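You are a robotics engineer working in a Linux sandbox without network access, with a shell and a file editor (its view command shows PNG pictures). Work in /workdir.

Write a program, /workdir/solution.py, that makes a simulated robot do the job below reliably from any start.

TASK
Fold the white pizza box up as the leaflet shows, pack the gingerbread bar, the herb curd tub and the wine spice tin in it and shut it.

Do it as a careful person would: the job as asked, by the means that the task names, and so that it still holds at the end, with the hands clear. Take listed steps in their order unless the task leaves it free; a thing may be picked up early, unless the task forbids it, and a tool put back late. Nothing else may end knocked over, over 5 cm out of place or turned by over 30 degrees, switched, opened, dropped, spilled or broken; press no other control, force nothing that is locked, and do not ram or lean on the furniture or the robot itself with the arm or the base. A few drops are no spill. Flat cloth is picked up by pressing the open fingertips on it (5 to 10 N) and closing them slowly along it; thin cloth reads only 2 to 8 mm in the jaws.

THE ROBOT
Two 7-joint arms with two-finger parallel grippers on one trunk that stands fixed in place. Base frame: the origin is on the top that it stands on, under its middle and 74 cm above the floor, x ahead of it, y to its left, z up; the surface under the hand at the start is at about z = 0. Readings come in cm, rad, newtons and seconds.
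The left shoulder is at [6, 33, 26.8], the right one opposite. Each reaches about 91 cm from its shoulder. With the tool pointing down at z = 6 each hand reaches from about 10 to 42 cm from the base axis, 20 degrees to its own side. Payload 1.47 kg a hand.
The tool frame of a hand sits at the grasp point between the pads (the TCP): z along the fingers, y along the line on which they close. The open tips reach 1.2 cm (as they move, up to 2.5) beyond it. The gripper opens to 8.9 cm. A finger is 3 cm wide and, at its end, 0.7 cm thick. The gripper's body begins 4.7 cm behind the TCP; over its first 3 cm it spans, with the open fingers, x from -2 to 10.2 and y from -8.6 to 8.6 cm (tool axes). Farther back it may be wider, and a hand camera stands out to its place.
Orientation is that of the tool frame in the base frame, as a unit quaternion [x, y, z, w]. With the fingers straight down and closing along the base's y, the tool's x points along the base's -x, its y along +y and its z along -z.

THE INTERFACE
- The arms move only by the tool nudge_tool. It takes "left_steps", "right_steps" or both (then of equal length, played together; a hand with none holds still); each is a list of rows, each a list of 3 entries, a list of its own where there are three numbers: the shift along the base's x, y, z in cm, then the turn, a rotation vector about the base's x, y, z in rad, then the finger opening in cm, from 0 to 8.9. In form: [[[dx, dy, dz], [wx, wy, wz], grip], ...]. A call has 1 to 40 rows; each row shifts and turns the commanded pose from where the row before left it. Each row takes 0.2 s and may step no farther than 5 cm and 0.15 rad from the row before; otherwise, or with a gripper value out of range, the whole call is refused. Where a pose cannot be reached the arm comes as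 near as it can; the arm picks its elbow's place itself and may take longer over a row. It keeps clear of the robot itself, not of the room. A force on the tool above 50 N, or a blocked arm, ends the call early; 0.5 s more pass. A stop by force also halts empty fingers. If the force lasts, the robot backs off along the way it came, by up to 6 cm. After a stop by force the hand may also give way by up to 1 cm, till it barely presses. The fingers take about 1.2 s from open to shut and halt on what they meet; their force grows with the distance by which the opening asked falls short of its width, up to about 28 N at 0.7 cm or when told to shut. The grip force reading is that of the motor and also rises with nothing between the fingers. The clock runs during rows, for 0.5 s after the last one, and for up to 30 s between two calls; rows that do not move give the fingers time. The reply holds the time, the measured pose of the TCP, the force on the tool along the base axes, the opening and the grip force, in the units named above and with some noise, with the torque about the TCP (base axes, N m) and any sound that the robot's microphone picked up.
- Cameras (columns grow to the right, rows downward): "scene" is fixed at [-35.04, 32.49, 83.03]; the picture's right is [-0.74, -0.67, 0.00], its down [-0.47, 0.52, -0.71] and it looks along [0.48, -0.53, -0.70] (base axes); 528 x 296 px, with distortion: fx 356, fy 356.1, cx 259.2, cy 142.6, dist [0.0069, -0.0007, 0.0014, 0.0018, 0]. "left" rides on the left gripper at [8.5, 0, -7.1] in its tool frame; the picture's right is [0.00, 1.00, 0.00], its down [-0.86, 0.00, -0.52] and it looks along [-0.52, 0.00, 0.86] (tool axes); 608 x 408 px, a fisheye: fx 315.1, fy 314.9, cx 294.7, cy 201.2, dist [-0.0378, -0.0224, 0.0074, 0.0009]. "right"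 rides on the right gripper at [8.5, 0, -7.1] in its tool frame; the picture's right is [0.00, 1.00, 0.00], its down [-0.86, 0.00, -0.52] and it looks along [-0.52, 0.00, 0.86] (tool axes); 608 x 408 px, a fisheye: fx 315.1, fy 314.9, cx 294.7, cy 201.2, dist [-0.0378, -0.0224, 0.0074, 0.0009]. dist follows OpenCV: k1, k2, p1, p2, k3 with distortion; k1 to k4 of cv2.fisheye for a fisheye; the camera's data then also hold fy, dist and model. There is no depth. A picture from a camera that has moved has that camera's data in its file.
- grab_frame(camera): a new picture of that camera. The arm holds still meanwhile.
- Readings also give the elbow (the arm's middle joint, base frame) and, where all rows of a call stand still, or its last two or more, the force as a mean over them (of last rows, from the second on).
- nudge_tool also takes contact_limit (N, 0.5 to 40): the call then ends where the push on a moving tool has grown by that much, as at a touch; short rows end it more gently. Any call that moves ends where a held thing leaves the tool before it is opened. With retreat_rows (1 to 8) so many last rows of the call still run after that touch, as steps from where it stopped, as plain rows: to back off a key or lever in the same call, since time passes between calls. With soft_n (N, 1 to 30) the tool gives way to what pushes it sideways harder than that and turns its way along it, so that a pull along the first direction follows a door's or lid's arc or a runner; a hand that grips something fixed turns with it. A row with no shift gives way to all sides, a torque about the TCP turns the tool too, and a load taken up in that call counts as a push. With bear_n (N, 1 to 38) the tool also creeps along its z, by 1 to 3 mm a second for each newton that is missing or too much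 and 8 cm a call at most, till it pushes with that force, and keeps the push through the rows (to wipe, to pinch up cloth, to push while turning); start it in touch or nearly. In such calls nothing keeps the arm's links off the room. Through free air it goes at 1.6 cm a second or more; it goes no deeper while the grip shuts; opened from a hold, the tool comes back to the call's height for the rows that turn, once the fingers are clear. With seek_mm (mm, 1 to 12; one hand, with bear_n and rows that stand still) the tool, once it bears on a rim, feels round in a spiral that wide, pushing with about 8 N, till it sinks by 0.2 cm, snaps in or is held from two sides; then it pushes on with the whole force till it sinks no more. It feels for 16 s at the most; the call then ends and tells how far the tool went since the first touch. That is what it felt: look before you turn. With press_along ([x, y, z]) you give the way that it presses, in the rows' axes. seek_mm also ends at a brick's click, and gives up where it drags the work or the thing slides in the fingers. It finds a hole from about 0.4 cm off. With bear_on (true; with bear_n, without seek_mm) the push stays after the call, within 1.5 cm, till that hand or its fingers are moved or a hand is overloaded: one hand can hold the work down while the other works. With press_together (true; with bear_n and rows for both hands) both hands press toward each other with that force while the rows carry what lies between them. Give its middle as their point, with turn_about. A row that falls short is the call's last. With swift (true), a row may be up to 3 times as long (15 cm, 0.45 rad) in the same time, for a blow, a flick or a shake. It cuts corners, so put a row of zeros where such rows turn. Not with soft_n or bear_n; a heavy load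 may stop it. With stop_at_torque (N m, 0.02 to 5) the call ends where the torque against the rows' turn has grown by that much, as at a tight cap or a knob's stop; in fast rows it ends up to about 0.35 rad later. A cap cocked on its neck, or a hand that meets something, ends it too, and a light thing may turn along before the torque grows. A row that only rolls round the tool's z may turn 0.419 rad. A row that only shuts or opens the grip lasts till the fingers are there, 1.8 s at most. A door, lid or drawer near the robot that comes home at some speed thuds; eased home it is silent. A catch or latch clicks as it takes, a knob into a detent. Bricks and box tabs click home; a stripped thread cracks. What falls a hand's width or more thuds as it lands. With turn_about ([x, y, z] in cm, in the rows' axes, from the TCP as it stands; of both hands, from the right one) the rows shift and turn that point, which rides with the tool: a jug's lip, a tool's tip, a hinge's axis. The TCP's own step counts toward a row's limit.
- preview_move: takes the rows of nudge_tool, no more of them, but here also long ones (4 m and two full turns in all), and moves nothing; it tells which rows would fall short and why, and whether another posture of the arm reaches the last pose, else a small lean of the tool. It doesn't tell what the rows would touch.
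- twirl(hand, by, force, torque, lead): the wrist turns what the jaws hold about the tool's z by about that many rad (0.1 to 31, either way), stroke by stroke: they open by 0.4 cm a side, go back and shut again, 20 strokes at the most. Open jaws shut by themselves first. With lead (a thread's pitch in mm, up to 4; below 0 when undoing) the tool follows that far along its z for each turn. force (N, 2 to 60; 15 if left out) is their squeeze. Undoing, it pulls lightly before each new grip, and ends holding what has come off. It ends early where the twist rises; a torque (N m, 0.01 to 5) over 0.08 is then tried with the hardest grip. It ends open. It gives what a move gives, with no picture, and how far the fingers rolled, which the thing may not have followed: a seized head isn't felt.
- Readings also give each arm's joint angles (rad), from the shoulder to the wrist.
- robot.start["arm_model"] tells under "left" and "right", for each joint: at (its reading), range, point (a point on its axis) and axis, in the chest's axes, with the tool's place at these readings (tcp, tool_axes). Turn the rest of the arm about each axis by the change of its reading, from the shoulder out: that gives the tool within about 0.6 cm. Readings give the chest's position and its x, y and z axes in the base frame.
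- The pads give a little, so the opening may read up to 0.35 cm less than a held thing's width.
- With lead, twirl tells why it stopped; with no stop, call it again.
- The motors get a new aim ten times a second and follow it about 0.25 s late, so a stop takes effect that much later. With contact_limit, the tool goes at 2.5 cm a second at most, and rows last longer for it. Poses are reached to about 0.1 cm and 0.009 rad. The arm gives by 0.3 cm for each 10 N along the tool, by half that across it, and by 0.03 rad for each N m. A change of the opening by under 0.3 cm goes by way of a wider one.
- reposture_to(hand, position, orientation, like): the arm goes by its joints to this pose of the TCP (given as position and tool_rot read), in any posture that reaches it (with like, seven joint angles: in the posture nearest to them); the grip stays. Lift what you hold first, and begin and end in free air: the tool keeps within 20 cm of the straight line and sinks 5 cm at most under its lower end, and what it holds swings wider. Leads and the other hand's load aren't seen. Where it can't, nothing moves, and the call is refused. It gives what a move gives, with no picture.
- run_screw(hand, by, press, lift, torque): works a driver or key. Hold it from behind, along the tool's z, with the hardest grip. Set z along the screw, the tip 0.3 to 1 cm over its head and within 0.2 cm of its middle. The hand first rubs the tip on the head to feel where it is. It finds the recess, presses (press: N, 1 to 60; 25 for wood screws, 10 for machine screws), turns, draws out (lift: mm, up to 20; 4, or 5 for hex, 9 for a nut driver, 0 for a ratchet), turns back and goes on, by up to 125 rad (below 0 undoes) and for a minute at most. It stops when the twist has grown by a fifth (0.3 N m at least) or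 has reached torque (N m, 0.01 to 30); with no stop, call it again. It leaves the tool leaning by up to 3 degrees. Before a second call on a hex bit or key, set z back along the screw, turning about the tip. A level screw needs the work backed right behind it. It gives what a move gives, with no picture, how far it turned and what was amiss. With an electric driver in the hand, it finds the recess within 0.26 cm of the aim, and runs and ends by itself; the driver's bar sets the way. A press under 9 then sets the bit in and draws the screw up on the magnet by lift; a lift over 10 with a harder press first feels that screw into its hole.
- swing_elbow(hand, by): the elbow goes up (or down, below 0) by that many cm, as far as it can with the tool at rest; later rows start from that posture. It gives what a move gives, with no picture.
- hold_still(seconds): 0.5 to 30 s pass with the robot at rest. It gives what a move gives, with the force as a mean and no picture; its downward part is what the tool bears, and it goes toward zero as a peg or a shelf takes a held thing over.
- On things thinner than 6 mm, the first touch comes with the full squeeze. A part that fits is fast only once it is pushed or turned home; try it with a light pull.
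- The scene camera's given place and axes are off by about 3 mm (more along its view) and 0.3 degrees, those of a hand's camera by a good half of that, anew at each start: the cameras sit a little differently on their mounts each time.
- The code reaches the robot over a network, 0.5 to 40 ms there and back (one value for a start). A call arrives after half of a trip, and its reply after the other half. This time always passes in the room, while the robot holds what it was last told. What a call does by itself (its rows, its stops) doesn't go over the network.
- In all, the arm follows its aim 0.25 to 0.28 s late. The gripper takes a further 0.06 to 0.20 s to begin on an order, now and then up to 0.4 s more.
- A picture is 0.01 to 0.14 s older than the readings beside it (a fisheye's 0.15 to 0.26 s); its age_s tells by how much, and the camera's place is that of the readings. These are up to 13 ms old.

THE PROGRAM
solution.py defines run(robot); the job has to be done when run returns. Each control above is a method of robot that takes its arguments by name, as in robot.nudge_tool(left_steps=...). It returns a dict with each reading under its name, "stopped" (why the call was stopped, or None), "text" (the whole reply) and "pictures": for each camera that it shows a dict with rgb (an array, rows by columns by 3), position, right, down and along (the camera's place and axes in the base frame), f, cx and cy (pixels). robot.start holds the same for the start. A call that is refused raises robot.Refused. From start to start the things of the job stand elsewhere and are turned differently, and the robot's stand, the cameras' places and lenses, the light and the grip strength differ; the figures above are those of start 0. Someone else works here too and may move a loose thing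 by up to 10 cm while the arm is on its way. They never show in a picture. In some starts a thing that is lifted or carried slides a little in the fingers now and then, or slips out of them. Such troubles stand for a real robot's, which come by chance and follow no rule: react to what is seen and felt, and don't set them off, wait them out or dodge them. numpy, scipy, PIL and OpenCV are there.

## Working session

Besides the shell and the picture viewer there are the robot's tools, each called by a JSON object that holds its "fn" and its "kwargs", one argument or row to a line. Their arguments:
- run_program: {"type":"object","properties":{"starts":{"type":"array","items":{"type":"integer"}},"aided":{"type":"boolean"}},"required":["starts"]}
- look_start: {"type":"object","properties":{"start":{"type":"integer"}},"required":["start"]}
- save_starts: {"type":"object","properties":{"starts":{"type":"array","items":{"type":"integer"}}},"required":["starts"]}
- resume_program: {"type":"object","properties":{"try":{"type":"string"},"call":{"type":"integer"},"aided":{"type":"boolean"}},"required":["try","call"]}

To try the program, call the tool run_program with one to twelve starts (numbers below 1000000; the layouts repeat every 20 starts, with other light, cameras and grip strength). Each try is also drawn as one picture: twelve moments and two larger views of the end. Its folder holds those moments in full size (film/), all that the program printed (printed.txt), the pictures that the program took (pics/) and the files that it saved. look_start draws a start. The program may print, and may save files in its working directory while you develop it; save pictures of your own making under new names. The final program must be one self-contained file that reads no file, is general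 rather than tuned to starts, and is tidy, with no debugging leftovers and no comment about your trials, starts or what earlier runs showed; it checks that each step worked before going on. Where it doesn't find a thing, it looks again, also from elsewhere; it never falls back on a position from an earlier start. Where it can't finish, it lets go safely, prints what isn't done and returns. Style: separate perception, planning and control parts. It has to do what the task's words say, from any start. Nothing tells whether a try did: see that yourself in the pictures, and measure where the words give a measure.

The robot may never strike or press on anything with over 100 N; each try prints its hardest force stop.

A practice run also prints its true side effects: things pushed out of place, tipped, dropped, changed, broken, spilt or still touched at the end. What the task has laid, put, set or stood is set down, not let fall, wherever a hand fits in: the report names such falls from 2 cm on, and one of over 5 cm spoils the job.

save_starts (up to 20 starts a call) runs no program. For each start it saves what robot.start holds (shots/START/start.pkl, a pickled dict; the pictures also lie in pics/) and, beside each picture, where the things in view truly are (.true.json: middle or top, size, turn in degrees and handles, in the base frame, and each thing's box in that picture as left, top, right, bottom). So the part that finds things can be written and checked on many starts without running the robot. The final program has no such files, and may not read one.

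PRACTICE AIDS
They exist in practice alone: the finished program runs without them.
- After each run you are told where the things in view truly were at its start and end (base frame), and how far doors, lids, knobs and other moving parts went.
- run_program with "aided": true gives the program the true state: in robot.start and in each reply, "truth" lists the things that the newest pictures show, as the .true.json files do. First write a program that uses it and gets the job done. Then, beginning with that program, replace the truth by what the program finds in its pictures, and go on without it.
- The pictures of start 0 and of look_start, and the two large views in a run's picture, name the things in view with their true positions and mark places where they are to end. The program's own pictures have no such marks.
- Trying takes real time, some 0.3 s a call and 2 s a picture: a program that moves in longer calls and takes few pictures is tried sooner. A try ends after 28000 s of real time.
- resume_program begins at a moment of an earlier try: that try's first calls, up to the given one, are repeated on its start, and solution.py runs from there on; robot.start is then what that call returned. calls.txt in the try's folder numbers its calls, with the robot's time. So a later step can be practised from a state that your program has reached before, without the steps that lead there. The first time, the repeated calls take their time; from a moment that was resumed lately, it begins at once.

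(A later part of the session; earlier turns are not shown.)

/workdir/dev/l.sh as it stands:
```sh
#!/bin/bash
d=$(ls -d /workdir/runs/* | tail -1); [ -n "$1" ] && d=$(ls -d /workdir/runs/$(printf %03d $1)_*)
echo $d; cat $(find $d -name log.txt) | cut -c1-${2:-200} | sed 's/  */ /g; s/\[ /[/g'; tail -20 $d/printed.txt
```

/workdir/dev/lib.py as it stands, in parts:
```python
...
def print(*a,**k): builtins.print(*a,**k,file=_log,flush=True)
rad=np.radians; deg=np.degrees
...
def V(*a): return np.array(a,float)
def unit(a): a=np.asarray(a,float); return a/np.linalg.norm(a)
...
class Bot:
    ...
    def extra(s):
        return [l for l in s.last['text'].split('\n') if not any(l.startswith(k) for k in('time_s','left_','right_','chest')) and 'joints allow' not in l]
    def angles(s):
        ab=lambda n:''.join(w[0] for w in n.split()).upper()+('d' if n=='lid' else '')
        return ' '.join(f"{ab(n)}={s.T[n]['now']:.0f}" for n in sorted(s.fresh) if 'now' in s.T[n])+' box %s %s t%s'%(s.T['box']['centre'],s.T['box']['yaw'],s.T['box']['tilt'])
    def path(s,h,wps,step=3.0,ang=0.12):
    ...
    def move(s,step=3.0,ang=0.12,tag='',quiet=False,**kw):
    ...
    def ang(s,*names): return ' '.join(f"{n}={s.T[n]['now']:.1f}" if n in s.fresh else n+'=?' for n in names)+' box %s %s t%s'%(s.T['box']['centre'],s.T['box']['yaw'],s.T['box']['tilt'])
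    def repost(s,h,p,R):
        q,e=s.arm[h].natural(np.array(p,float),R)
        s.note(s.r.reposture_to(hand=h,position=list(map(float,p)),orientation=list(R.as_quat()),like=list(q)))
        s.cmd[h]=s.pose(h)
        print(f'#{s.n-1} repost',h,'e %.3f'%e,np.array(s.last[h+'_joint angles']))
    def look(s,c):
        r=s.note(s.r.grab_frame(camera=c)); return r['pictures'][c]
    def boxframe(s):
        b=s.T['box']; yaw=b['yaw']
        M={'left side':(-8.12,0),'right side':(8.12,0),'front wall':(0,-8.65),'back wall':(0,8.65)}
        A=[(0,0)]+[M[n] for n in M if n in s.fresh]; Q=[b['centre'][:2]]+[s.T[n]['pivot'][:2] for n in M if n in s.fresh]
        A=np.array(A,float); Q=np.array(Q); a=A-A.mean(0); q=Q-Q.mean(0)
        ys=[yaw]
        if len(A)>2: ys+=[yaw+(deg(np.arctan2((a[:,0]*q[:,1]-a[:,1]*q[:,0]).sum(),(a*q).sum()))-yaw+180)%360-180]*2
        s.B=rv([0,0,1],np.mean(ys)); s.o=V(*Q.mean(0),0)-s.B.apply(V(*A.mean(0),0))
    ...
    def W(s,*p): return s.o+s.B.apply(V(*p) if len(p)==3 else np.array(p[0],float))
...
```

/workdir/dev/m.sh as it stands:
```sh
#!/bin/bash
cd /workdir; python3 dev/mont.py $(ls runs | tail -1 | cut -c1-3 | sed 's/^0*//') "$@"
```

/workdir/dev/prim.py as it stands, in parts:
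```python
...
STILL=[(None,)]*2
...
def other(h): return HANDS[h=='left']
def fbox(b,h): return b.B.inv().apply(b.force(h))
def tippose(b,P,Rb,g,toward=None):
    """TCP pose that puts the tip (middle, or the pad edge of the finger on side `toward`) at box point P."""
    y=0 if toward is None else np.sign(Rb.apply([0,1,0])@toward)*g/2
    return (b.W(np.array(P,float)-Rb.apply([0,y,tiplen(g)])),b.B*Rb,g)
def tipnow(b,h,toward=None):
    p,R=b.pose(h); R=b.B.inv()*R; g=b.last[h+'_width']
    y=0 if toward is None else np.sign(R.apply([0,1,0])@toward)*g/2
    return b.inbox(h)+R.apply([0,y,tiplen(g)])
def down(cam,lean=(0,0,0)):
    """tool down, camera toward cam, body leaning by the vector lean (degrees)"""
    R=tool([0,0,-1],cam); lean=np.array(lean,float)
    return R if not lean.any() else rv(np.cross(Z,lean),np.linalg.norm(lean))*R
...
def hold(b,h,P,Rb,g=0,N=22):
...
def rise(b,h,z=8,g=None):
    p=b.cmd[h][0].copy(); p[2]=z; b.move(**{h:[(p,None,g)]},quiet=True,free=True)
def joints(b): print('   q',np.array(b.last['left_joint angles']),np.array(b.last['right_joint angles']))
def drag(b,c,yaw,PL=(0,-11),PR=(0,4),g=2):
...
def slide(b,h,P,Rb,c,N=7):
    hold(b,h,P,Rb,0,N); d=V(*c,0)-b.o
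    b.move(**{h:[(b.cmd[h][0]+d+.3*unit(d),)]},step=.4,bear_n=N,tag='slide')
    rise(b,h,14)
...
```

```bash
cd /workdir; grep -n "fold\|side=" runs/019_start6/log.txt | cut -c1-170 | sed 's/  */ /g' | tail -24
cat >> dev/prim.py <<'E'
def fmean(b,h):
    return fbox(b,h)
def edge_truth(b):
    a=[b.T[n]['now'] for n in ('front wall','wall top','inner wall')]; c=np.cumsum(rad(a))
    return np.r_[a],V(np.cos(c)@[4.85,.7,4.5],.15+np.sin(c)@[4.85,.7,4.5])
def seat(b,h,P,out,L,N):
    """P(x,z) pose; returns commanded x,z with finger just off the table and pushing N on the edge"""
    b.move(**{h:[P(L+.9,max(1,tipnow(b,h)[2])),P(L+.9,.5)]},quiet=True)
    z=.1
    for k in range(6):
        b.move(**{h:[P(L+.9,z)]+STILL},step=.15,quiet=True); f=fbox(b,h)
        print('  z %.2f'%z,f,tipnow(b,h,out))
        if f[2]>1.5: break
        z-=.07
    z+=f[2]/35
    x=L-N*.07
    for k in range(6):
        b.move(**{h:[P(x,z)]+STILL},step=.3,quiet=True); f=fbox(b,h)
        print('  x %.2f z %.2f'%(x,z),f,tipnow(b,h,out))
        if f[2]<2 and abs(f@out-N)<1.5: break
        if f[2]>2: z+=(f[2]-.7)/45
        else: x-=(N-f@out)*.07
    return x,z
E
cat dev/lib.py dev/prim.py - > solution.py <<'E'
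def run(robot):
    b=Bot(robot); b.look('left'); b.boxframe()
    h='left'; out=-Y; g=5; Rb=down(-X,out*6); H=V(0,-8.65,0); L=10.05
    def P(x,z): return tippose(b,H+x*out+z*Z,Rb,g,out)
    x,z0=seat(b,h,P,out,L,9)
    def A(a,r): return P(r*np.cos(rad(a)),z0+r*np.sin(rad(a)))
    def rep(t):
        f=fbox(b,h); a,e=edge_truth(b); p=tipnow(b,h,out)-H
        c=unit(V(e[0],e[1]-.15)); N=f@out*c[0]+f[2]*c[1]; T=f@out*c[1]-f[2]*c[0]
        print(t,'ang',a,'edge',e,'tip %.2f %.2f'%(p@out,p[2]),'N %.1f T %.1f'%(N,T),b.T['box']['centre'])
        return N
    b.move(left=[A(1,x),A(2.5,x),A(5,x),A(8,x)],quiet=True); N=rep(8)
    for a in (14,20,27,34,41):
        x+=np.clip((N-6)*.06,-.25,.25)
        b.move(left=[A(a-3,x),A(a,x)],quiet=True); N=rep('%d r%.2f'%(a,x))
        if N<1: break
    b.look('left')
E
```

```text
2:#7 fold r [-5.58 1.99 6.4 ] e0.05 F [-3.3 1.2 0.2] w 4.04 | o [ 2. -2. 13.] 
3:100 left side=99.2 front wall=0.9 left front ear=-0.0 box [21.0, 3.8, 0.3] -176.0 t1 [0.0, -0.1, 0.01] 1.3
4: rest left side=59.2 box [21.0, 3.8, 0.2] -176.0 t0
5:#10 fold r [-5.59 2.03 6.38] e0.05 F [-3.2 0.6 -0.5] w 4.05 | o [ 3. -1. 12.] 
6:100 left side=98.0 front wall=1.0 left front ear=-0.0 box [20.9, 3.8, 0.3] -176.0 t1 [0.02, -0.06, -0.01] 1.4
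7: rest left side=58.9 box [20.9, 3.8, 0.2] -176.0 t0
8:#12 fold r [-4.44 1.98 6. ] e0.13 F [-3.9 0.8 2.2] w 4.04 | o [ 4. -1. 12.] 
9:120 left side=114.2 front wall=-0.0 left front ear=-0.0 box [20.9, 3.8, 0.2] -176.0 t0 [-0.02, -0.13, -0.01] 1.7
10: rest left side=60.5 box [20.9, 3.8, 0.2] -176.0 t0
11:#14 fold r [-3.51 1.96 5.48] e0.12 F [-3.4 1.5 2.8] w 4.05 | o [ 3. -0. 12.] 
12:135 left side=130.1 front wall=-0.0 left front ear=-0.0 box [20.9, 3.8, 0.2] -176.0 t0 [0.02, -0.14, -0.05] 1.3
13: rest left side=67.7 box [20.9, 3.8, 0.2] -176.0 t0
14:#16 fold r [-3.11 1.96 5.03] e0.48 F [-1.6 1.4 10.1] w 4.06 | o [ 2. 0. 11.] 
15:150 left side=138.3 front wall=-0.0 left front ear=-4.2 box [20.9, 3.8, 0.2] -176.0 t0 [-0.01, -0.25, -0.06] 2.1
16: rest left side=74.4 box [20.9, 3.8, 0.2] -176.0 t0
17:#19 fold r [-3.05 1.88 4.68] e1.14 F [-7.5 6.7 18.9] w 4.21 | o [ 4. 0. 11.] 
18:165 left side=142.6 front wall=-0.0 left front ear=-10.5 box [20.9, 3.8, 0.2] -176.0 t0 [-0.11, -0.51, -0.1] 5.2
19: rest left side=79.6 box [20.9, 3.8, 0.2] -176.0 t0
20: later left side=79.6 box [20.9, 3.8, 0.2] -176.0 t0
```

{"fn": "resume_program", "kwargs": {
  "try": "023_start1",
  "call": 102,
  "aided": true
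}}

```text
start 1: the program ran to its end; ended at 203 s after 14 calls; force stops 0; side effects: pbox is still touched; picture: runs/027_start1/film.png
truly, at the start (base frame, cm): white pizza box middle [16.6, -8.4, 0.2], turned -174.0 degrees; gingerbread bar middle [33.4, -47.8, 1.0], turned 51.0 degrees; white pizza box inside top [16.7, -8.6, 0.3], turned -174.0 degrees; herb curd tub middle [19.0, 18.1, 1.3], turned 158.0 degrees; wine spice tin middle [33.4, 19.9, 1.1], turned -19.0 degrees; leaflet middle [49.8, -11.4, 13.3], turned -93.0 degrees; white pizza box left front ear middle [26.0, 3.9, 0.2], turned to -0.0 degrees (shut 90.0, open 0.0); white pizza box left lid wing middle [28.4, -29.2, 0.2], turned to 0.0 degrees (shut 90.0, open 0.0); white pizza box left back ear middle [28.3, -18.2, 0.2], turned to 0.0 degrees (shut 90.0, open 0.0); white pizza box left side middle [27.1, -7.3, 0.2], turned to 0.0 degrees (shut 90.0, open 0.0); white pizza box lid middle [18.9, -29.9, 0.2], turned to 0.0 degrees (shut 90.0, open 0.0); white pizza box back wall middle [17.8, -19.4, 0.2], turned to -0.0 degrees (shut 90.0, open 0.0); white pizza box lid flap middle [19.9, -39.9, 0.2], turned to 0.0 degrees (shut 90.0, open 0.0); white pizza box front wall middle [15.5, 2.6, 0.2], turned to -0.0 degrees (shut 90.0, open 0.0); white pizza box wall top middle [15.2, 5.4, 0.2], turned to -0.0 degrees (shut 90.0, open 0.0); white pizza box inner wall middle [14.9, 8.0, 0.2], turned to 0.0 degrees (shut 90.0, open 0.0)
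truly, at the end (base frame, cm): white pizza box middle [20.7, -6.3, 0.1], turned -176.0 degrees; white pizza box inside top [20.7, -6.5, 0.3], turned -176.0 degrees; herb curd tub middle [19.0, 18.5, 1.3], turned 159.0 degrees; wine spice tin middle [33.4, 19.9, 1.1], turned -19.0 degrees; white pizza box back wall middle [21.5, -17.4, 0.2], turned to 0.3 degrees (shut 90.0, open 0.0); white pizza box left back ear middle [28.7, -15.6, 3.3], turned to 55.2 degrees (shut 90.0, open 0.0); white pizza box wall top middle [19.6, 7.4, 0.2], turned to -0.5 degrees (shut 90.0, open 0.0); white pizza box inner wall middle [19.5, 10.1, 0.2], turned to -0.3 degrees (shut 90.0, open 0.0); white pizza box front wall middle [19.8, 4.7, 0.2], turned to 0.9 degrees (shut 90.0, open 0.0); white pizza box right back ear middle [14.1, -16.7, 3.3], turned to 56.5 degrees (shut 90.0, open 0.0); white pizza box left front ear middle [27.0, 4.1, 3.4], turned to 56.5 degrees (shut 90.0, open 0.0); white pizza box right front ear middle [12.8, 3.0, 3.4], turned to 57.3 degrees (shut 90.0, open 0.0); white pizza box left side middle [29.9, -5.7, 2.3], turned to 62.2 degrees (shut 90.0, open 0.0); white pizza box right side middle [11.4, -7.0, 2.3], turned to 60.9 degrees (shut 90.0, open 0.0); white pizza box lid middle [22.2, -27.9, 0.2], turned to -0.3 degrees (shut 90.0, open 0.0); white pizza box left lid wing middle [31.8, -27.5, 0.2], turned to 0.0 degrees (shut 90.0, open 0.0)
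truly, parts that move: white pizza box left front ear turns from 90 (shut) to 0 (open) degrees: -0 at the start, -0 to 56.5 on the way, 56.5 at the end; white pizza box left lid wing turns from 90 (shut) to 0 (open) degrees: 0 at the start, 0 to 0 on the way, 0 at the end; white pizza box left back ear turns from 90 (shut) to 0 (open) degrees: 0 at the start, 0 to 55.2 on the way, 55.2 at the end; white pizza box left side turns from 90 (shut) to 0 (open) degrees: 0 at the start, 0 to 62.2 on the way, 62.2 at the end; white pizza box lid turns from 90 (shut) to 0 (open) degrees: 0 at the start, -0.3 to 0 on the way, -0.3 at the end; white pizza box back wall turns from 90 (shut) to 0 (open) degrees: -0 at the start, -0 to 0.3 on the way, 0.3 at the end; white pizza box lid flap turns from 90 (shut) to 0 (open) degrees: 0 at the start, 0 to 0 on the way, 0 at the end; white pizza box front wall turns from 90 (shut) to 0 (open) degrees: -0 at the start, -0 to 13.2 on the way, 0.9 at the end
```

```bash
cd /workdir; dev/l.sh
```

```text
/workdir/runs/027_start1
 z 0.10 [0.78 -0.25 -0.5 ] [0.06 -19.62 0.09]
 z 0.03 [1.05 0.73 -0.1 ] [0.06 -19.61 0.1 ]
 z -0.04 [0.61 0.06 2. ] [0.04 -19.59 0.07]
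 x 9.42 z 0.02 [-0.51 -7.68 3.8 ] [0.03 -18.69 0.07]
 x 9.42 z 0.09 [-2.66 -8.34 3.9 ] [0.05 -18.67 0.07]
 x 9.42 z 0.16 [-0.15 -8.21 1.4 ] [0.07 -18.66 0.08]
8 ang [3.7 3.7 3.3] edge [9.96 1.39] tip 9.88 1.31 N 6.4 T 0.1 [20.7, -6.3, 0.1]
14 r9.44 ang [6.8 7.1 6.5] edge [9.71 2.46] tip 9.61 2.37 N 7.2 T -0.0 [20.7, -6.3, 0.1]
20 r9.51 ang [11.6 8.2 7.4] edge [9.41 3.42] tip 9.28 3.42 N 2.9 T 0.8 [20.7, -6.3, 0.1]
27 r9.33 ang [13.2 12.8 11.7] edge [8.91 4.32] tip 8.74 4.34 N 5.4 T 0.9 [20.7, -6.4, 0.1]
34 r9.29 ang [0.9 -0.5 -0.3] edge [10.05 0.24] tip 7.80 5.25 N 0.5 T -0.2 [20.7, -6.3, 0.1]
```

```bash
cd /workdir
cat dev/lib.py dev/prim.py - > solution.py <<'E'
def run(robot):
    b=Bot(robot); b.look('left'); b.boxframe()
    h='left'; out=-Y; g=5; Rb=down(-X,out*6); H=V(0,-8.65,0); L=10.05
    def P(x,z): return tippose(b,H+x*out+z*Z,Rb,g,out)
    x,z0=seat(b,h,P,out,L,12)
    def A(a,r): return P(5.2+r*np.cos(rad(a)),z0+r*np.sin(rad(a)))
    def rep(t,tw=out):
        f=fbox(b,h); a,e=edge_truth(b); p=tipnow(b,h,tw)-H; th=rad(a.sum()); d=V(p@out,p[2])-e
        print('#%d'%(b.n-1),t,'ang',a,'edge',e,'tip %.2f %.2f'%(p@out,p[2]),'uw %.2f %.2f'%(d@[np.cos(th),np.sin(th)],d@[-np.sin(th),np.cos(th)]),'F %.1f %.1f'%(f@out,f[2]),b.T['box']['centre'],'S %.0f %.0f E %.0f %.0f'%tuple(b.T[n]['now'] for n in ('left side','right side','left front ear','right front ear')),b.last['stopped'] or '')
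    r=x-5.2; print('r',r)
    b.move(left=[A(3,r),A(10,r),A(20,r+.05),A(30,r+.1)],quiet=True); rep(30)
    b.move(left=[A(40,r+.15),A(50,r+.25)],quiet=True); rep(50)
    b.move(left=[A(60,r+.3)],quiet=True); rep(60)
    b.move(left=[P(9,4.2),P(11,4)],quiet=True); rep('rest')
    g=0; Rb=down(-X,out*15)
    def P(x,z): return tippose(b,H+(x+.7)*out+z*Z,Rb,g,-out)
    b.move(left=[P(11,4),P(11,4),P(11,4),P(11,4),P(11,4),P(11,.4)],quiet=True); joints(b)
    for w in ([(9.4,.4)],[(8.9,1.8),(8.2,3.2)],[(6.6,5.2)],[(4.3,6.6)],[(1.5,7.3)],[(-1,7.6)],[(-2.6,7.3)],[(-3.8,6.2)]):
        b.move(left=[P(*q) for q in w],step=.6,quiet=True); rep(w[-1])
        if w[-1][0] in (4.3,-1,-3.8): b.look('left'); b.look('scene')
E
```

```text
(no output)
```

{"fn": "resume_program", "kwargs": {
  "try": "023_start1",
  "call": 102,
  "aided": true
}}

```text
start 1: the program ran to its end; ended at 220 s after 29 calls; force stops 0; side effects: pbox is still touched; pbox inner is still touched; picture: runs/028_start1/film.png
truly, at the start (base frame, cm): white pizza box middle [16.6, -8.4, 0.2], turned -174.0 degrees; gingerbread bar middle [33.4, -47.8, 1.0], turned 51.0 degrees; white pizza box inside top [16.7, -8.6, 0.3], turned -174.0 degrees; herb curd tub middle [19.0, 18.1, 1.3], turned 158.0 degrees; wine spice tin middle [33.4, 19.9, 1.1], turned -19.0 degrees; leaflet middle [49.8, -11.4, 13.3], turned -93.0 degrees; white pizza box left front ear middle [26.0, 3.9, 0.2], turned to -0.0 degrees (shut 90.0, open 0.0); white pizza box left lid wing middle [28.4, -29.2, 0.2], turned to 0.0 degrees (shut 90.0, open 0.0); white pizza box left back ear middle [28.3, -18.2, 0.2], turned to 0.0 degrees (shut 90.0, open 0.0); white pizza box left side middle [27.1,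 -7.3, 0.2], turned to 0.0 degrees (shut 90.0, open 0.0); white pizza box lid middle [18.9, -29.9, 0.2], turned to 0.0 degrees (shut 90.0, open 0.0); white pizza box back wall middle [17.8, -19.4, 0.2], turned to -0.0 degrees (shut 90.0, open 0.0); white pizza box lid flap middle [19.9, -39.9, 0.2], turned to 0.0 degrees (shut 90.0, open 0.0); white pizza box front wall middle [15.5, 2.6, 0.2], turned to -0.0 degrees (shut 90.0, open 0.0); white pizza box wall top middle [15.2, 5.4, 0.2], turned to -0.0 degrees (shut 90.0, open 0.0); white pizza box inner wall middle [14.9, 8.0, 0.2], turned to 0.0 degrees (shut 90.0, open 0.0)
truly, at the end (base frame, cm): white pizza box middle [20.7, -6.4, 0.1], turned -176.0 degrees; gingerbread bar middle [33.4, -47.8, 1.0], turned 51.0 degrees; white pizza box inside top [20.7, -6.6, 0.3], turned -176.0 degrees; herb curd tub middle [19.0, 18.5, 1.3], turned 159.0 degrees; white pizza box inner wall middle [20.2, 0.0, 6.3], turned to 49.1 degrees (shut 90.0, open 0.0); white pizza box wall top middle [20.0, 2.4, 5.3], turned to 26.1 degrees (shut 90.0, open 0.0); white pizza box back wall middle [21.5, -17.4, 0.2], turned to 0.2 degrees (shut 90.0, open 0.0); white pizza box left back ear middle [28.6, -15.7, 3.3], turned to 55.2 degrees (shut 90.0, open 0.0); white pizza box front wall middle [20.0, 2.4, 2.6], turned to 86.7 degrees (shut 90.0, open 0.0); white pizza box left front ear middle [26.8, 1.4, 3.5], turned to 109.9 degrees (shut 90.0, open 0.0); white pizza box right back ear middle [14.3, -16.7, 3.3], turned to 56.5 degrees (shut 90.0, open 0.0); white pizza box left side middle [29.8, -5.7, 2.3], turned to 64.9 degrees (shut 90.0, open 0.0); white pizza box right side middle [11.5, -7.1, 2.3], turned to 63.7 degrees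 (shut 90.0, open 0.0); white pizza box lid middle [22.3, -28.0, 0.2], turned to -0.2 degrees (shut 90.0, open 0.0); white pizza box left lid wing middle [31.9, -27.6, 0.2], turned to 0.0 degrees (shut 90.0, open 0.0); white pizza box right lid wing middle [12.8, -29.0, 0.2], turned to 0.0 degrees (shut 90.0, open 0.0)
truly, parts that move: white pizza box left front ear turns from 90 (shut) to 0 (open) degrees: -0 at the start, -0 to 109.9 on the way, 109.9 at the end; white pizza box left lid wing turns from 90 (shut) to 0 (open) degrees: 0 at the start, 0 to 0 on the way, 0 at the end; white pizza box left back ear turns from 90 (shut) to 0 (open) degrees: 0 at the start, 0 to 55.2 on the way, 55.2 at the end; white pizza box left side turns from 90 (shut) to 0 (open) degrees: 0 at the start, 0 to 64.9 on the way, 64.9 at the end; white pizza box lid turns from 90 (shut) to 0 (open) degrees: 0 at the start, -0.2 to 0 on the way, -0.2 at the end; white pizza box back wall turns from 90 (shut) to 0 (open) degrees: -0 at the start, -0 to 0.2 on the way, 0.2 at the end; white pizza box lid flap turns from 90 (shut) to 0 (open) degrees: 0 at the start, 0 to 0 on the way, 0 at the end; white pizza box front wall turns from 90 (shut) to 0 (open) degrees: -0 at the start, -0.1 to 86.7 on the way, 86.7 at the end
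```

```bash
cd /workdir; dev/l.sh
```

```text
/workdir/runs/028_start1
 z 0.10 [-0.46 0.63 0.1 ] [0.1 -19.59 0.09]
 z 0.03 [-0.23 1.12 0. ] [0.1 -19.59 0.1 ]
 z -0.04 [0.88 -0.36 2. ] [0.09 -19.56 0.08]
 x 9.21 z 0.02 [-1.95 -11.09 4.5 ] [0.1 -18.64 0.07]
 x 9.21 z 0.10 [-1.16 -11.35 5.6 ] [0.11 -18.62 0.07]
 x 9.21 z 0.21 [-2.16 -11.38 3.2 ] [0.15 -18.58 0.08]
 x 9.21 z 0.27 [-0.33 -9.4 -0.3 ] [0.16 -18.56 0.08]
 x 9.03 z 0.27 [-1.45 -11.13 0.3 ] [0.24 -18.54 0.08]
r 3.8279337941997005
#11 30 ang [1.5 10.6 10.5] edge [9.69 2.15] tip 9.49 2.08 uw -0.21 0.01 F 12.3 2.4 [20.7, -6.4, 0.1] S 62 61 E 56 57 
#12 50 ang [-0.1 18.9 24.6] edge [8.78 3.46] tip 8.58 3.40 uw -0.19 0.10 F 11.5 5.7 [20.7, -6.5, 0.1] S 62 61 E 56 57 
#13 60 ang [-0.1 18.2 35.1] edge [8.21 3.96] tip 7.98 3.94 uw -0.16 0.17 F 10.9 8.6 [20.7, -6.5, 0.1] S 62 61 E 56 57 
#14 rest ang [0.1 3.5 11.6] edge [9.89 1.38] tip 11.16 4.02 uw 1.91 2.21 F 0.5 -0.2 [20.7, -6.4, 0.1] S 62 61 E 56 57 
#15 l [0.12 -21.04 6.24] e3.49 F [-0.2 0.1 0. ] w 0.0 | o [2. 4. 20.] ["left hand out of reach, approached as far as the arm can: row 7 (row 7: the arm would meet the robot's body; short by 
 q [1.53 -1.5 -1.43 3.16 -1.44 1.24 1.61] [0.69 -0.09 0.09 2.82 0.3 0.64 2.02]
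#16 (9.4, 0.4) ang [-0.1 1.5 9.2] edge [9.97 0.99] tip 10.28 0.26 uw 0.17 -0.78 F 9.0 2.6 [20.7, -6.4, 0.1] S 62 61 E 56 57 
#17 (8.2, 3.2) ang [2.4 15. 29.2] edge [8.61 3.83] tip 8.91 3.13 uw -0.30 -0.70 F 5.1 3.5 [20.7, -6.4, 0.1] S 62 61 E 56 57 
#18 (6.6, 5.2) ang [13.1 20.4 35.3] edge [6.93 5.83] tip 7.33 5.14 uw -0.50 -0.62 F 3.4 0.7 [20.7, -6.4, 0.1] S 62 61 E 56 57 
#19 (4.3, 6.6) ang [24.9 26. 43. ] edge [4.53 7.22] tip 5.03 6.53 uw -0.73 -0.45 F 3.8 1.3 [20.7, -6.4, 0.1] S 62 61 E 56 57 
#22 (1.5, 7.3) ang [41.3 29.1 50.9] edge [1.54 7.86] tip 2.23 7.26 uw -0.86 -0.28 F 2.8 1.9 [20.7, -6.4, 0.1] S 62 61 E 63 63 
#23 (-1, 7.6) ang [62. 27.5 49. ] edge [-1.09 8.11] tip -0.29 7.64 uw -0.91 -0.17 F 2.0 2.4 [20.7, -6.4, 0.1] S 62 61 E 80 80 
#26 (-2.6, 7.3) ang [74. 26.9 49. ] edge [-2.69 7.76] tip -1.84 7.35 uw -0.93 -0.08 F 1.4 4.7 [20.7, -6.4, 0.1] S 63 62 E 90 80 
#27 (-3.8, 6.2) ang [86.7 26.1 49.1] edge [-4.27 7.04] tip -3.35 6.73 uw -0.97 0.00 F -2.6 11.5 [20.7, -6.4, 0.1] S 65 64 E 110 80 
```

```bash
cd /workdir; ls runs/028_start1/pics; dev/m.sh 1 2 3 4 5 6
```

```text
134_left.json
134_left.png
155_left.json
155_left.png
156_scene.json
156_scene.png
159_left.json
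159_left.png
160_scene.json
160_scene.png
163_left.json
163_left.png
164_scene.json
164_scene.png
4 pictures
```

View /workdir/tmp/a.png

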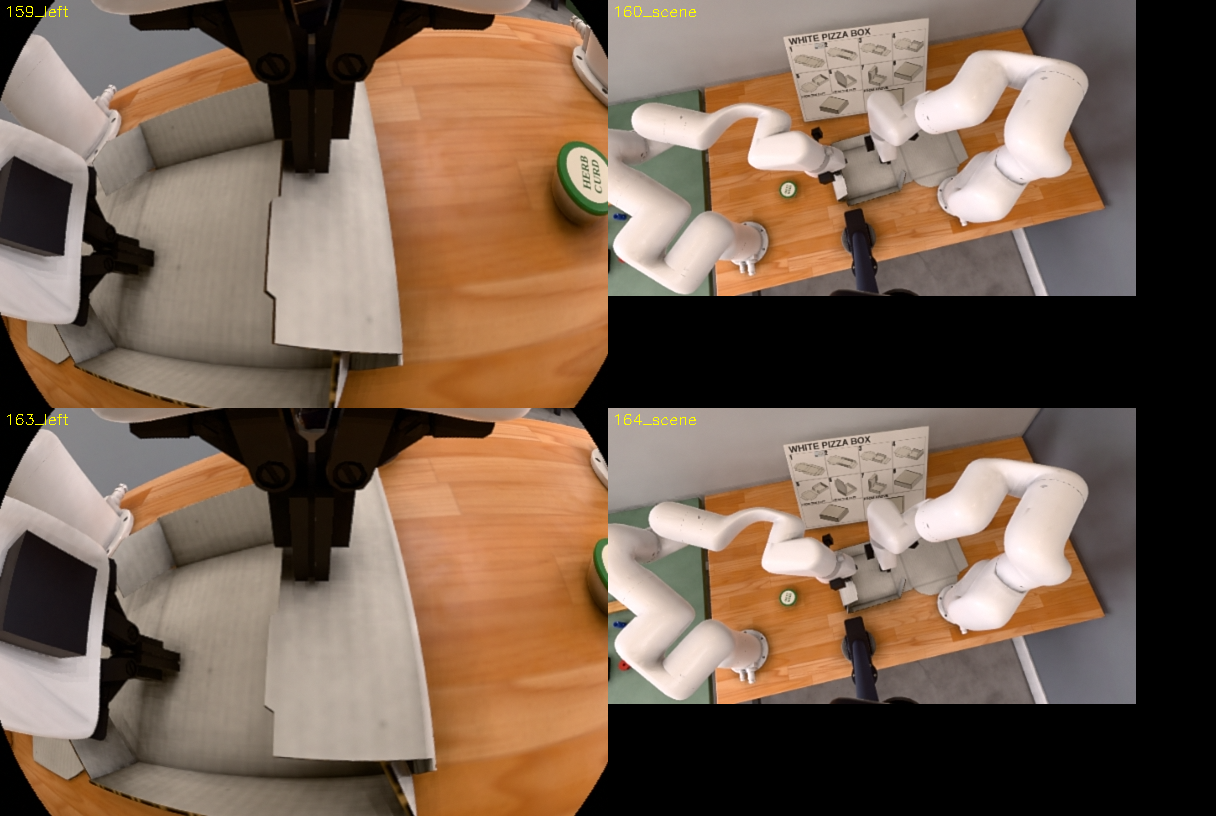

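```bash
cd /workdir
cat >> dev/prim.py <<'E'
def seat(b,h,P,out,L,N):
    b.move(**{h:[P(L+.9,max(1,tipnow(b,h)[2])),P(L+.9,.5)]},quiet=True)
    z=.03
    for k in range(6):
        b.move(**{h:[P(L+.9,z)]+STILL},step=.15,quiet=True); f=fbox(b,h)
        if f[2]>1.5: break
        z-=.07
    z+=f[2]/35+.1
    x=L-N*.075
    for k in range(7):
        b.move(**{h:[P(x,z)]+STILL},step=.3,quiet=True); f=fbox(b,h)
        if f[2]<2 and abs(f@out-N)<2: break
        if f[2]>2: z+=(f[2]-.7)/45
        else: x-=(N-f@out)*.07
    print('  seat',k,'x %.2f z %.2f'%(x,z),f,tipnow(b,h,out))
    return x,z
def side(b,sg,yp,yf,hp,hf,lean,FM=26):
    h='left' if sg>0 else 'right'; o=other(h); name='left side' if sg<0 else 'right side'
    out=V(sg,0,0); g=4.5; Rb=down(Y*sg,out*6.5); H=V(sg*8.1,yp,0); Rh=down(-Y*sg,-out*lean)
    hold(b,o,hp,Rh,0,26)
    def P(x,z): return tippose(b,H+x*out+z*Z,Rb,g,out)
    x,z0=seat(b,h,P,out,4.85,12)
    b.move(**{h:[P(r*np.cos(rad(a)),z0+r*np.sin(rad(a))) for a,r in ((3,x),(10,x),(20,x+.05),(30,x+.1),(40,x+.15))]},tag='peel'); print('  ',b.ang(name))
    b.move(**{h:[P(4.3,3),P(5.7,3)]},quiet=True); print('  ',b.ang(name))
    if hf!=hp: rise(b,o,3.7); hold(b,o,hf,Rh,0,16)
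    H=V(sg*8.1,yf,0); Rb=down(Y*sg,out*10); g=2.5
    def A(a,r=3.9): return P(r*np.cos(rad(a))+.15*np.sin(rad(a)),.15+r*np.sin(rad(a))-.15*np.cos(rad(a)))
    b.move(**{h:[P(5.7,2),P(5.7,2),P(5.6,.25)]},step=1.5,quiet=True)
    b.move(**{h:[P(4.6,.25),P(4.0,1.2),P(3.3,2.2),P(2.2,3.0)]+[A(a) for a in (75,90,105,120,130,139)]+STILL},step=.6,tag='fold')
    print('  ',b.ang(name)); a=139
    for k in range(8):
        f=np.linalg.norm(fbox(b,h))
        if f>FM: break
        a+=np.clip((FM+2-f)*.6,2,7)
        b.move(**{h:[A(a,3.9+(a-139)*.02)]+STILL},step=.2,quiet=True); print('   a %.0f'%a,fbox(b,h),b.ang(name))
    b.move(**{h:[A(a) for a in (140,125,110,95,80)]+[P(1.2,7)]},step=1,quiet=True)
    print('  ',b.ang(name))
def ear(b,h,sx,sy,cam,top=112):
    name=('left' if sx<0 else 'right')+(' front ear' if sy<0 else ' back ear')
    H=V(sx*(8.1+2.8/np.tan(rad(b.T[name.split()[0]+' side']['now']))-.2),sy*8.35,0); Rb=down(cam)
    def A(a,z=2.8,r=4.0):
        d=np.cos(rad(a))*sy*Y-np.sin(rad(a))*sx*X; n=np.sin(rad(a))*sy*Y+np.cos(rad(a))*sx*X
        ext=abs(n@Rb.apply(X))*1.5+abs(n@Rb.apply(Y))*.7+.15
        return tippose(b,H+r*d+ext*n+z*Z,Rb,0)
    b.move(**{h:[A(-20,7.5),A(-20)]},quiet=True)
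    b.move(**{h:[A(a) for a in np.linspace(-10,top,9)]},step=1,tag='ear')
    s=b.ang(name,name.split()[0]+' side')
    b.move(**{h:[A(a) for a in np.linspace(top-15,45,4)]+[A(45,8)]},step=1.5,quiet=True)
    print('  ',s.split('box')[0],'->',b.ang(name,name.split()[0]+' side'))
def frep(b,t,h='left',tw=-Y):
    f=fbox(b,h); a,e=edge_truth(b); p=tipnow(b,h,tw)-V(0,-8.65,0)
    print('#%d'%(b.n-1),t,'ang',a,'tip %.2f %.2f'%(-p[1],p[2]),'w',b.last[h+'_width'],'F %.1f %.1f'%(-f[1],f[2]),b.T['box']['centre'],'S %.0f %.0f E %.0f %.0f'%tuple(b.T[n]['now'] for n in ('left side','right side','left front ear','right front ear')),b.last['stopped'] or '',[e[:100] for e in b.extra() if 'as much as was asked' not in e and 'stops so far' not in e] or '')
def front1(b,x0=-4.4,L=10.35):
    h='left'; out=-Y; g=5; Rb=down(-X,out*6); H=V(x0,-8.65,0)
    def P(x,z): return tippose(b,H+x*out+z*Z,Rb,g,out)
    x,z0=seat(b,h,P,out,L,12); r=x-5.2
    b.move(left=[P(5.2+(r+d)*np.cos(rad(a)),z0+(r+d)*np.sin(rad(a))) for a,d in ((3,0),(10,0),(20,.05),(30,.1),(40,.15),(50,.25),(60,.3))],quiet=True); frep(b,'curl')
    b.move(left=[P(L-1,4.2),P(L+1,4)],quiet=True); frep(b,'rest'); joints(b)
def front2(b,x0=-4.4,L=10.35):
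    out=-Y; H=V(x0,-8.65,0)
    def P(x,z,g=0,lean=10): return tippose(b,H+x*out+z*Z,down(-X,out*lean),g,-out)
    b.move(left=[P(L+1.8,4)]*5+[P(L+1.8,.4)],quiet=True); joints(b)
    b.move(left=[P(*w) for w in ((10.3,.4),(9.8,1.8),(9.1,3.2),(7.5,5.2),(5.1,6.6),(2.2,7.3,0,6),(-.3,7.6,0,2))],step=.6,quiet=True); frep(b,'up',tw=Y)
    for w in ([(-.8,7.6,1.2,0),(-1.2,7.5,2.4,0),(-1.6,7.4,3.6,0),(-1.9,7.3,4.8,0)],[(-3.3,6.4,4.8,0)],[(-4,5.6,4.8,0)],[(-4.1,4.5,4.5,0)],[(-3.9,3.3,4.1,0)],[(-3.2,2.2,3.4,0)],[(-2.6,1.7,2.8,0),(-2,1.3,2.2,0)],[(-1.4,1.2,1.6,0),(-.85,1.2,1,0)],[(-.5,1.2,.3,0)]):
        b.move(left=[P(*q) for q in w]+STILL,step=.6,quiet=True); frep(b,w[-1],tw=Y)
        if np.linalg.norm(fbox(b,'left'))>25: break
    b.look('left')
E
cat dev/lib.py dev/prim.py - > solution.py <<'E'
def run(robot):
    b=Bot(robot)
    b.move(right=[(b.cmd['right'][0]*V(1,1,0)+V(0,0,34),)],left=[(b.cmd['left'][0]*V(1,1,0)+V(0,0,34),)],quiet=True)
    b.move(right=[(V(30,-18,34),)],left=[(V(30,18,34),)],quiet=True)
    b.repost('right',V(22,-14,22),down(X)); b.repost('left',V(22,8,22),down(X))
    b.look('right'); b.boxframe()
    drag(b,(20,-4),180,(-3,-11),(-3,4))
    b.move(right=[(V(28,-16,18),)],left=[(V(20,12,18),)],quiet=True)
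    b.repost('right',V(30,-14,18),down(Y)); b.repost('left',V(18,8,18),down(-Y))
    b.look('right'); b.boxframe(); print(b.angles())
    b.move(right=[(b.W(-11.5,1,10),)],left=[(b.W(3,-1,10),)],quiet=True)
    side(b,-1,0,3,(2.5,0),(6,-3),12)
    b.move(left=[(b.cmd['left'][0]+V(0,0,10),)],quiet=True,free=True)
    b.move(left=[(b.W(11,4.5,12),b.B*down(Y,X*6))],right=[(b.W(-4,2,12),b.B*down(-Y,-X*20))],quiet=True)
    b.look('right'); b.boxframe(); print(b.angles())
    side(b,1,4.5,4.5,(-1,3),(-4,-2),20)
    rise(b,'left',16); rise(b,'right',14)
    b.look('right'); b.boxframe(); print('#',b.n-1,b.angles())
E
```

```text
(no output)
```

{"fn": "run_program", "kwargs": {
  "starts": [1],
  "aided": true
}}

```text
start 1: the program ran to its end; ended at 119 s after 68 calls; force stops 1, the hardest at 50 N; side effects: none; picture: runs/029_start1/film.png
truly, at the start (base frame, cm): white pizza box middle [16.6, -8.4, 0.2], turned -174.0 degrees; gingerbread bar middle [33.4, -47.8, 1.0], turned 51.0 degrees; white pizza box inside top [16.7, -8.6, 0.3], turned -174.0 degrees; herb curd tub middle [19.0, 18.1, 1.3], turned 158.0 degrees; wine spice tin middle [33.4, 19.9, 1.1], turned -19.0 degrees; leaflet middle [49.8, -11.4, 13.3], turned -93.0 degrees; white pizza box left front ear middle [26.0, 3.9, 0.2], turned to -0.0 degrees (shut 90.0, open 0.0); white pizza box left lid wing middle [28.4, -29.2, 0.2], turned to 0.0 degrees (shut 90.0, open 0.0); white pizza box left back ear middle [28.3, -18.2, 0.2], turned to 0.0 degrees (shut 90.0, open 0.0); white pizza box left side middle [27.1, -7.3, 0.2], turned to 0.0 degrees (shut 90.0, open 0.0); white pizza box lid middle [18.9, -29.9, 0.2], turned to 0.0 degrees (shut 90.0, open 0.0); white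 pizza box back wall middle [17.8, -19.4, 0.2], turned to -0.0 degrees (shut 90.0, open 0.0); white pizza box lid flap middle [19.9, -39.9, 0.2], turned to 0.0 degrees (shut 90.0, open 0.0); white pizza box front wall middle [15.5, 2.6, 0.2], turned to -0.0 degrees (shut 90.0, open 0.0); white pizza box wall top middle [15.2, 5.4, 0.2], turned to -0.0 degrees (shut 90.0, open 0.0); white pizza box inner wall middle [14.9, 8.0, 0.2], turned to 0.0 degrees (shut 90.0, open 0.0)
truly, at the end (base frame, cm): white pizza box middle [19.8, -7.8, 0.2], turned -173.0 degrees; gingerbread bar middle [33.4, -47.8, 1.0], turned 51.0 degrees; white pizza box inside top [19.8, -7.9, 0.3], turned -173.0 degrees; herb curd tub middle [19.0, 18.1, 1.3], turned 158.0 degrees; wine spice tin middle [33.4, 19.9, 1.1], turned -19.0 degrees; white pizza box left side middle [27.8, -6.8, 2.6], turned to 92.7 degrees (shut 90.0, open 0.0); white pizza box right side middle [11.5, -8.8, 2.6], turned to 84.6 degrees (shut 90.0, open 0.0); white pizza box right back ear middle [12.2, -19.7, 2.5], turned to -12.6 degrees (shut 90.0, open 0.0); white pizza box left front ear middle [28.4, 3.9, 2.6], turned to -40.2 degrees (shut 90.0, open 0.0); white pizza box front wall middle [18.4, 3.2, 0.2], turned to 0.2 degrees (shut 90.0, open 0.0); white pizza box wall top middle [18.1, 5.9, 0.2], turned to 0.5 degrees (shut 90.0, open 0.0); white pizza box back wall middle [21.1, -18.8, 0.2], turned to -0.0 degrees (shut 90.0, open 0.0); white pizza box right front ear middle [9.5, 2.2, 2.5], turned to -12.6 degrees (shut 90.0, open 0.0); white pizza box left back ear middle [30.7, -16.9, 2.6], turned to -40.3 degrees (shut 90.0, open 0.0); white pizza box inner wall middle [17.8, 8.6, 0.2], turned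 to -0.0 degrees (shut 90.0, open 0.0); white pizza box right lid wing middle [12.9, -30.7, 0.2], turned to 0.0 degrees (shut 90.0, open 0.0)
truly, parts that move: white pizza box left front ear turns from 90 (shut) to 0 (open) degrees: -0 at the start, -78.9 to 0.1 on the way, -40.2 at the end; white pizza box left lid wing turns from 90 (shut) to 0 (open) degrees: 0 at the start, 0 to 0 on the way, 0 at the end; white pizza box left back ear turns from 90 (shut) to 0 (open) degrees: 0 at the start, -78.9 to 0.3 on the way, -40.3 at the end; white pizza box left side turns from 90 (shut) to 0 (open) degrees: 0 at the start, 0 to 161.4 on the way, 92.7 at the end; white pizza box lid turns from 90 (shut) to 0 (open) degrees: 0 at the start, -0.1 to 0 on the way, -0 at the end; white pizza box back wall turns from 90 (shut) to 0 (open) degrees: -0 at the start, -0 to 0.2 on the way, -0 at the end; white pizza box lid flap turns from 90 (shut) to 0 (open) degrees: 0 at the start, 0 to 0 on the way, 0 at the end; white pizza box front wall turns from 90 (shut) to 0 (open) degrees: -0 at the start, -0 to 0.5 on the way, 0.2 at the end
```

```bash
cd /workdir; dev/l.sh
```

```text
/workdir/runs/029_start1
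#3 repost right e 0.000 [0.83 -0.81 0.03 2.72 0.02 1.23 0.85]
#4 repost left e 0.000 [0.95 -0.6 0.04 2.6 0.03 1.15 0.98]
#7 dragpress l [-2.99 -10.94 2.79] e0.57 F [1.2 -4.2 15. ] w 2.07 | o [1. 3. 16.] 
#7 dragpress r [-3.03 4.03 2.79] e0.55 F [0.9 3.4 15.7] w 1.96 | o [1. -4. 15.] 
#8 drag l [0.75 -7.51 2.82] e5.78 F [-0.8 1.2 -0.3] w 2.01 | o [0. 0. 2.] STOP ['stopped in row 4 (right hand): the force on the tool passed its limit at 50 N (the readings are from after the stop)
#8 drag r [-0.64 7.29 2.84] e4.52 F [0.3 0.2 2.1] w 1.92 | o [-1. 1. -0.] STOP ['stopped in row 4 (right hand): the force on the tool passed its limit at 50 N (the readings are from after the stop)
#11 repost right e 0.000 [0.67 -0.52 0.01 2.67 0. 0.99 -0.9 ]
#12 repost left e 0.000 [1.14 -0.64 -0.01 2.74 -0.01 1.04 -0.44]
BW=0 FW=-0 IW=0 LBE=0 LFE=0 LLW=0 LS=0 Ld=-0 RFE=0 WT=1 box [17.5, -7.7, 0.2] -175.0 t0
hold left (2.5, 0) d 1.18 [-0.02 -6.12 25. ] [1.25 0.23 0.16 2.43 -0.53 0.52 0.39]
 seat 0 x 3.95 z 0.11 [-11.75 2.3 -1.4 ] [-12.68 0.03 0.31]
#23 peel r [-9.09 0.03 5.29] e0.19 F [-0.2 0.1 -0.2] w 4.54 | o [2. -5. 24.] 
 left side=9.7 box [17.3, -7.8, 0.2] -175.0 t0
 left side=9.7 box [17.3, -7.8, 0.2] -175.0 t0
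hold left (6, -3) d 0.76 [-0.18 -0.89 15.8 ] [1.29 0.16 0.21 2.53 -0.53 0.51 0.48]
#31 fold r [-4.49 2.8 5.69] e0.28 F [-1.6 -0.2 4.5] w 2.51 | o [2. -3. 17.] 
 left side=131.5 box [17.1, -7.8, 0.2] -175.0 t0
 a 146 [-5.36 0.66 4.7 ] left side=136.4 box [17.1, -7.8, 0.2] -175.0 t0
 a 153 [-6.9 1.49 5.8 ] left side=141.1 box [17.1, -7.8, 0.2] -175.0 t0
 a 160 [-8.76 4.45 10.7 ] left side=146.2 box [17.1, -7.8, 0.2] -175.0 t0
 a 167 [-7.92 4.79 12. ] left side=155.0 box [17.1, -7.8, 0.2] -175.0 t0
 a 174 [-8.93 7.08 16.1 ] left side=160.5 box [17.1, -7.8, 0.1] -175.0 t0
 a 179 [-11.56 11.62 25. ] left side=161.4 box [17.1, -7.8, 0.1] -175.0 t0
 left side=92.7 box [17.1, -7.8, 0.2] -175.0 t0
BW=0 FW=0 IW=-0 LBE=-40 LFE=-40 LS=93 RBE=0 RFE=0 RLW=0 RS=0 WT=1 box [17.1, -7.7, 0.2] -175.0 t0
hold right (-1, 3) d 1.19 [-0.15 2.92 25. ] [0.77 -0.05 0.12 2.77 0.41 0.7 -1.12]
 seat 0 x 3.95 z 0.18 [11.05 0.05 1.1 ] [12.83 4.51 0.13]
#49 peel l [9.74 4.49 5.39] e0.47 F [9.6 0.8 1.2] w 4.64 | o [-2. 2. 25.] 
 right side=34.7 box [17.2, -7.7, 0.1] -175.0 t0
 right side=11.5 box [17.2, -7.7, 0.1] -175.0 t0
hold right (-4, -2) d 0.58 [-1.37 1.52 14.5 ] [0.78 0.09 0.15 2.6 0.37 0.71 -1.04]
#57 fold l [4.66 4.67 5.71] e0.34 F [5.6 1.7 2.3] w 2.56 | o [-0. -2. 10.] 
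 right side=98.7 box [19.3, -7.7, 0.2] -174.0 t0
 a 146 [3.9 0.97 5. ] right side=108.8 box [19.4, -7.7, 0.2] -174.0 t0
 a 153 [3.47 -0.5 5.4 ] right side=121.0 box [19.4, -7.7, 0.2] -174.0 t0
 a 160 [2.17 -0.39 5.4 ] right side=133.1 box [19.4, -7.7, 0.2] -174.0 t0
 a 167 [6.06 -4.24 13. ] right side=139.0 box [19.4, -7.7, 0.1] -174.0 t0
 a 174 [8.42 -4.75 15.8 ] right side=143.4 box [19.4, -7.7, 0.1] -174.0 t0
 a 180 [10.35 -6.82 20.5 ] right side=146.9 box [19.4, -7.8, 0.1] -173.0 t0
 a 182 [10.81 -7.26 24.8 ] right side=148.1 box [19.5, -7.8, 0.1] -173.0 t0
#65 l [3.79 4.73 4.89] e6.72 F [1.5 -0. 3.1] w 2.53 | o [0. 1. 3.] STOP ['stopped in row 5 (left hand): the held thing left the tool; the commanded pose is now the measured one']
 right side=117.9 box [19.6, -7.8, 0.2] -173.0 t0
# 68 BW=-0 FW=0 IW=-0 LBE=-40 LFE=-40 LS=93 RBE=-13 RFE=-13 RLW=0 RS=85 WT=0 box [19.8, -7.8, 0.2] -173.0 t0
```

```bash
cd /workdir
sed -i 's/    b.move(\*\*{h:\[A(-20,7.5),A(-20)\]},quiet=True)/    a0=b.T[name]["now"]-15; b.move(**{h:[A(a0,7.5),A(a0)]},quiet=True)/; s/np.linspace(-10,top,9)\]},step=1,tag=.ear./np.linspace(a0+10,top,11)]},step=1,tag="ear"/' dev/prim.py
cat dev/lib.py dev/prim.py - > solution.py <<'E'
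def run(robot):
    b=Bot(robot); b.look('right'); b.boxframe()
    b.move(right=[(V(28,-14,18),)],left=[(V(10,-5,20),),(V(20,12,20),)],quiet=True)
    b.repost('right',V(24,-14,18),down(X)); b.repost('left',V(20,8,18),down(X))
    b.move(left=[(b.W(0,-6,12),)],right=[(V(26,-18,18),)],quiet=True)
    slide(b,'left',(0,-5),down(-X),(21,1))
    b.move(left=[(V(22,12,16),)],right=[(V(22,-6,16),)],quiet=True)
    b.look('left'); b.boxframe(); print(b.angles())
    hold(b,'right',(0,6.5),down(-X),0,12)
    ear(b,'left',-1,-1,-X); ear(b,'left',1,-1,-X)
    b.look('left'); rise(b,'right',12)
    b.move(right=[(b.W(-3,12,16),)],left=[(b.W(0,-6.5,12),)],quiet=True)
    b.look('right'); b.boxframe(); print(b.angles())
    hold(b,'left',(0,-5.5),down(-X),0,12)
    ear(b,'right',-1,1,-X); ear(b,'right',1,1,-X)
    rise(b,'right',18)
    b.look('right'); b.boxframe(); print(b.angles())
    b.move(right=[(V(28,-20,18),)],quiet=True)
    rise(b,'left',4)
    slide(b,'left',(0,-4),down(-X),(20.5,-11))
    b.move(left=[(V(25,10,14),)],quiet=True)
    b.repost('right',V(26,-16,14),down(-Y,X*15))
    b.look('right'); b.boxframe(); print(b.angles())
    hold(b,'right',(-3,7),down(Y,-X*15),0,24)
    b.look('left'); b.boxframe(); print('#',b.n-1,b.angles())
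    front1(b); front2(b)
E
```

```text
(no output)
```

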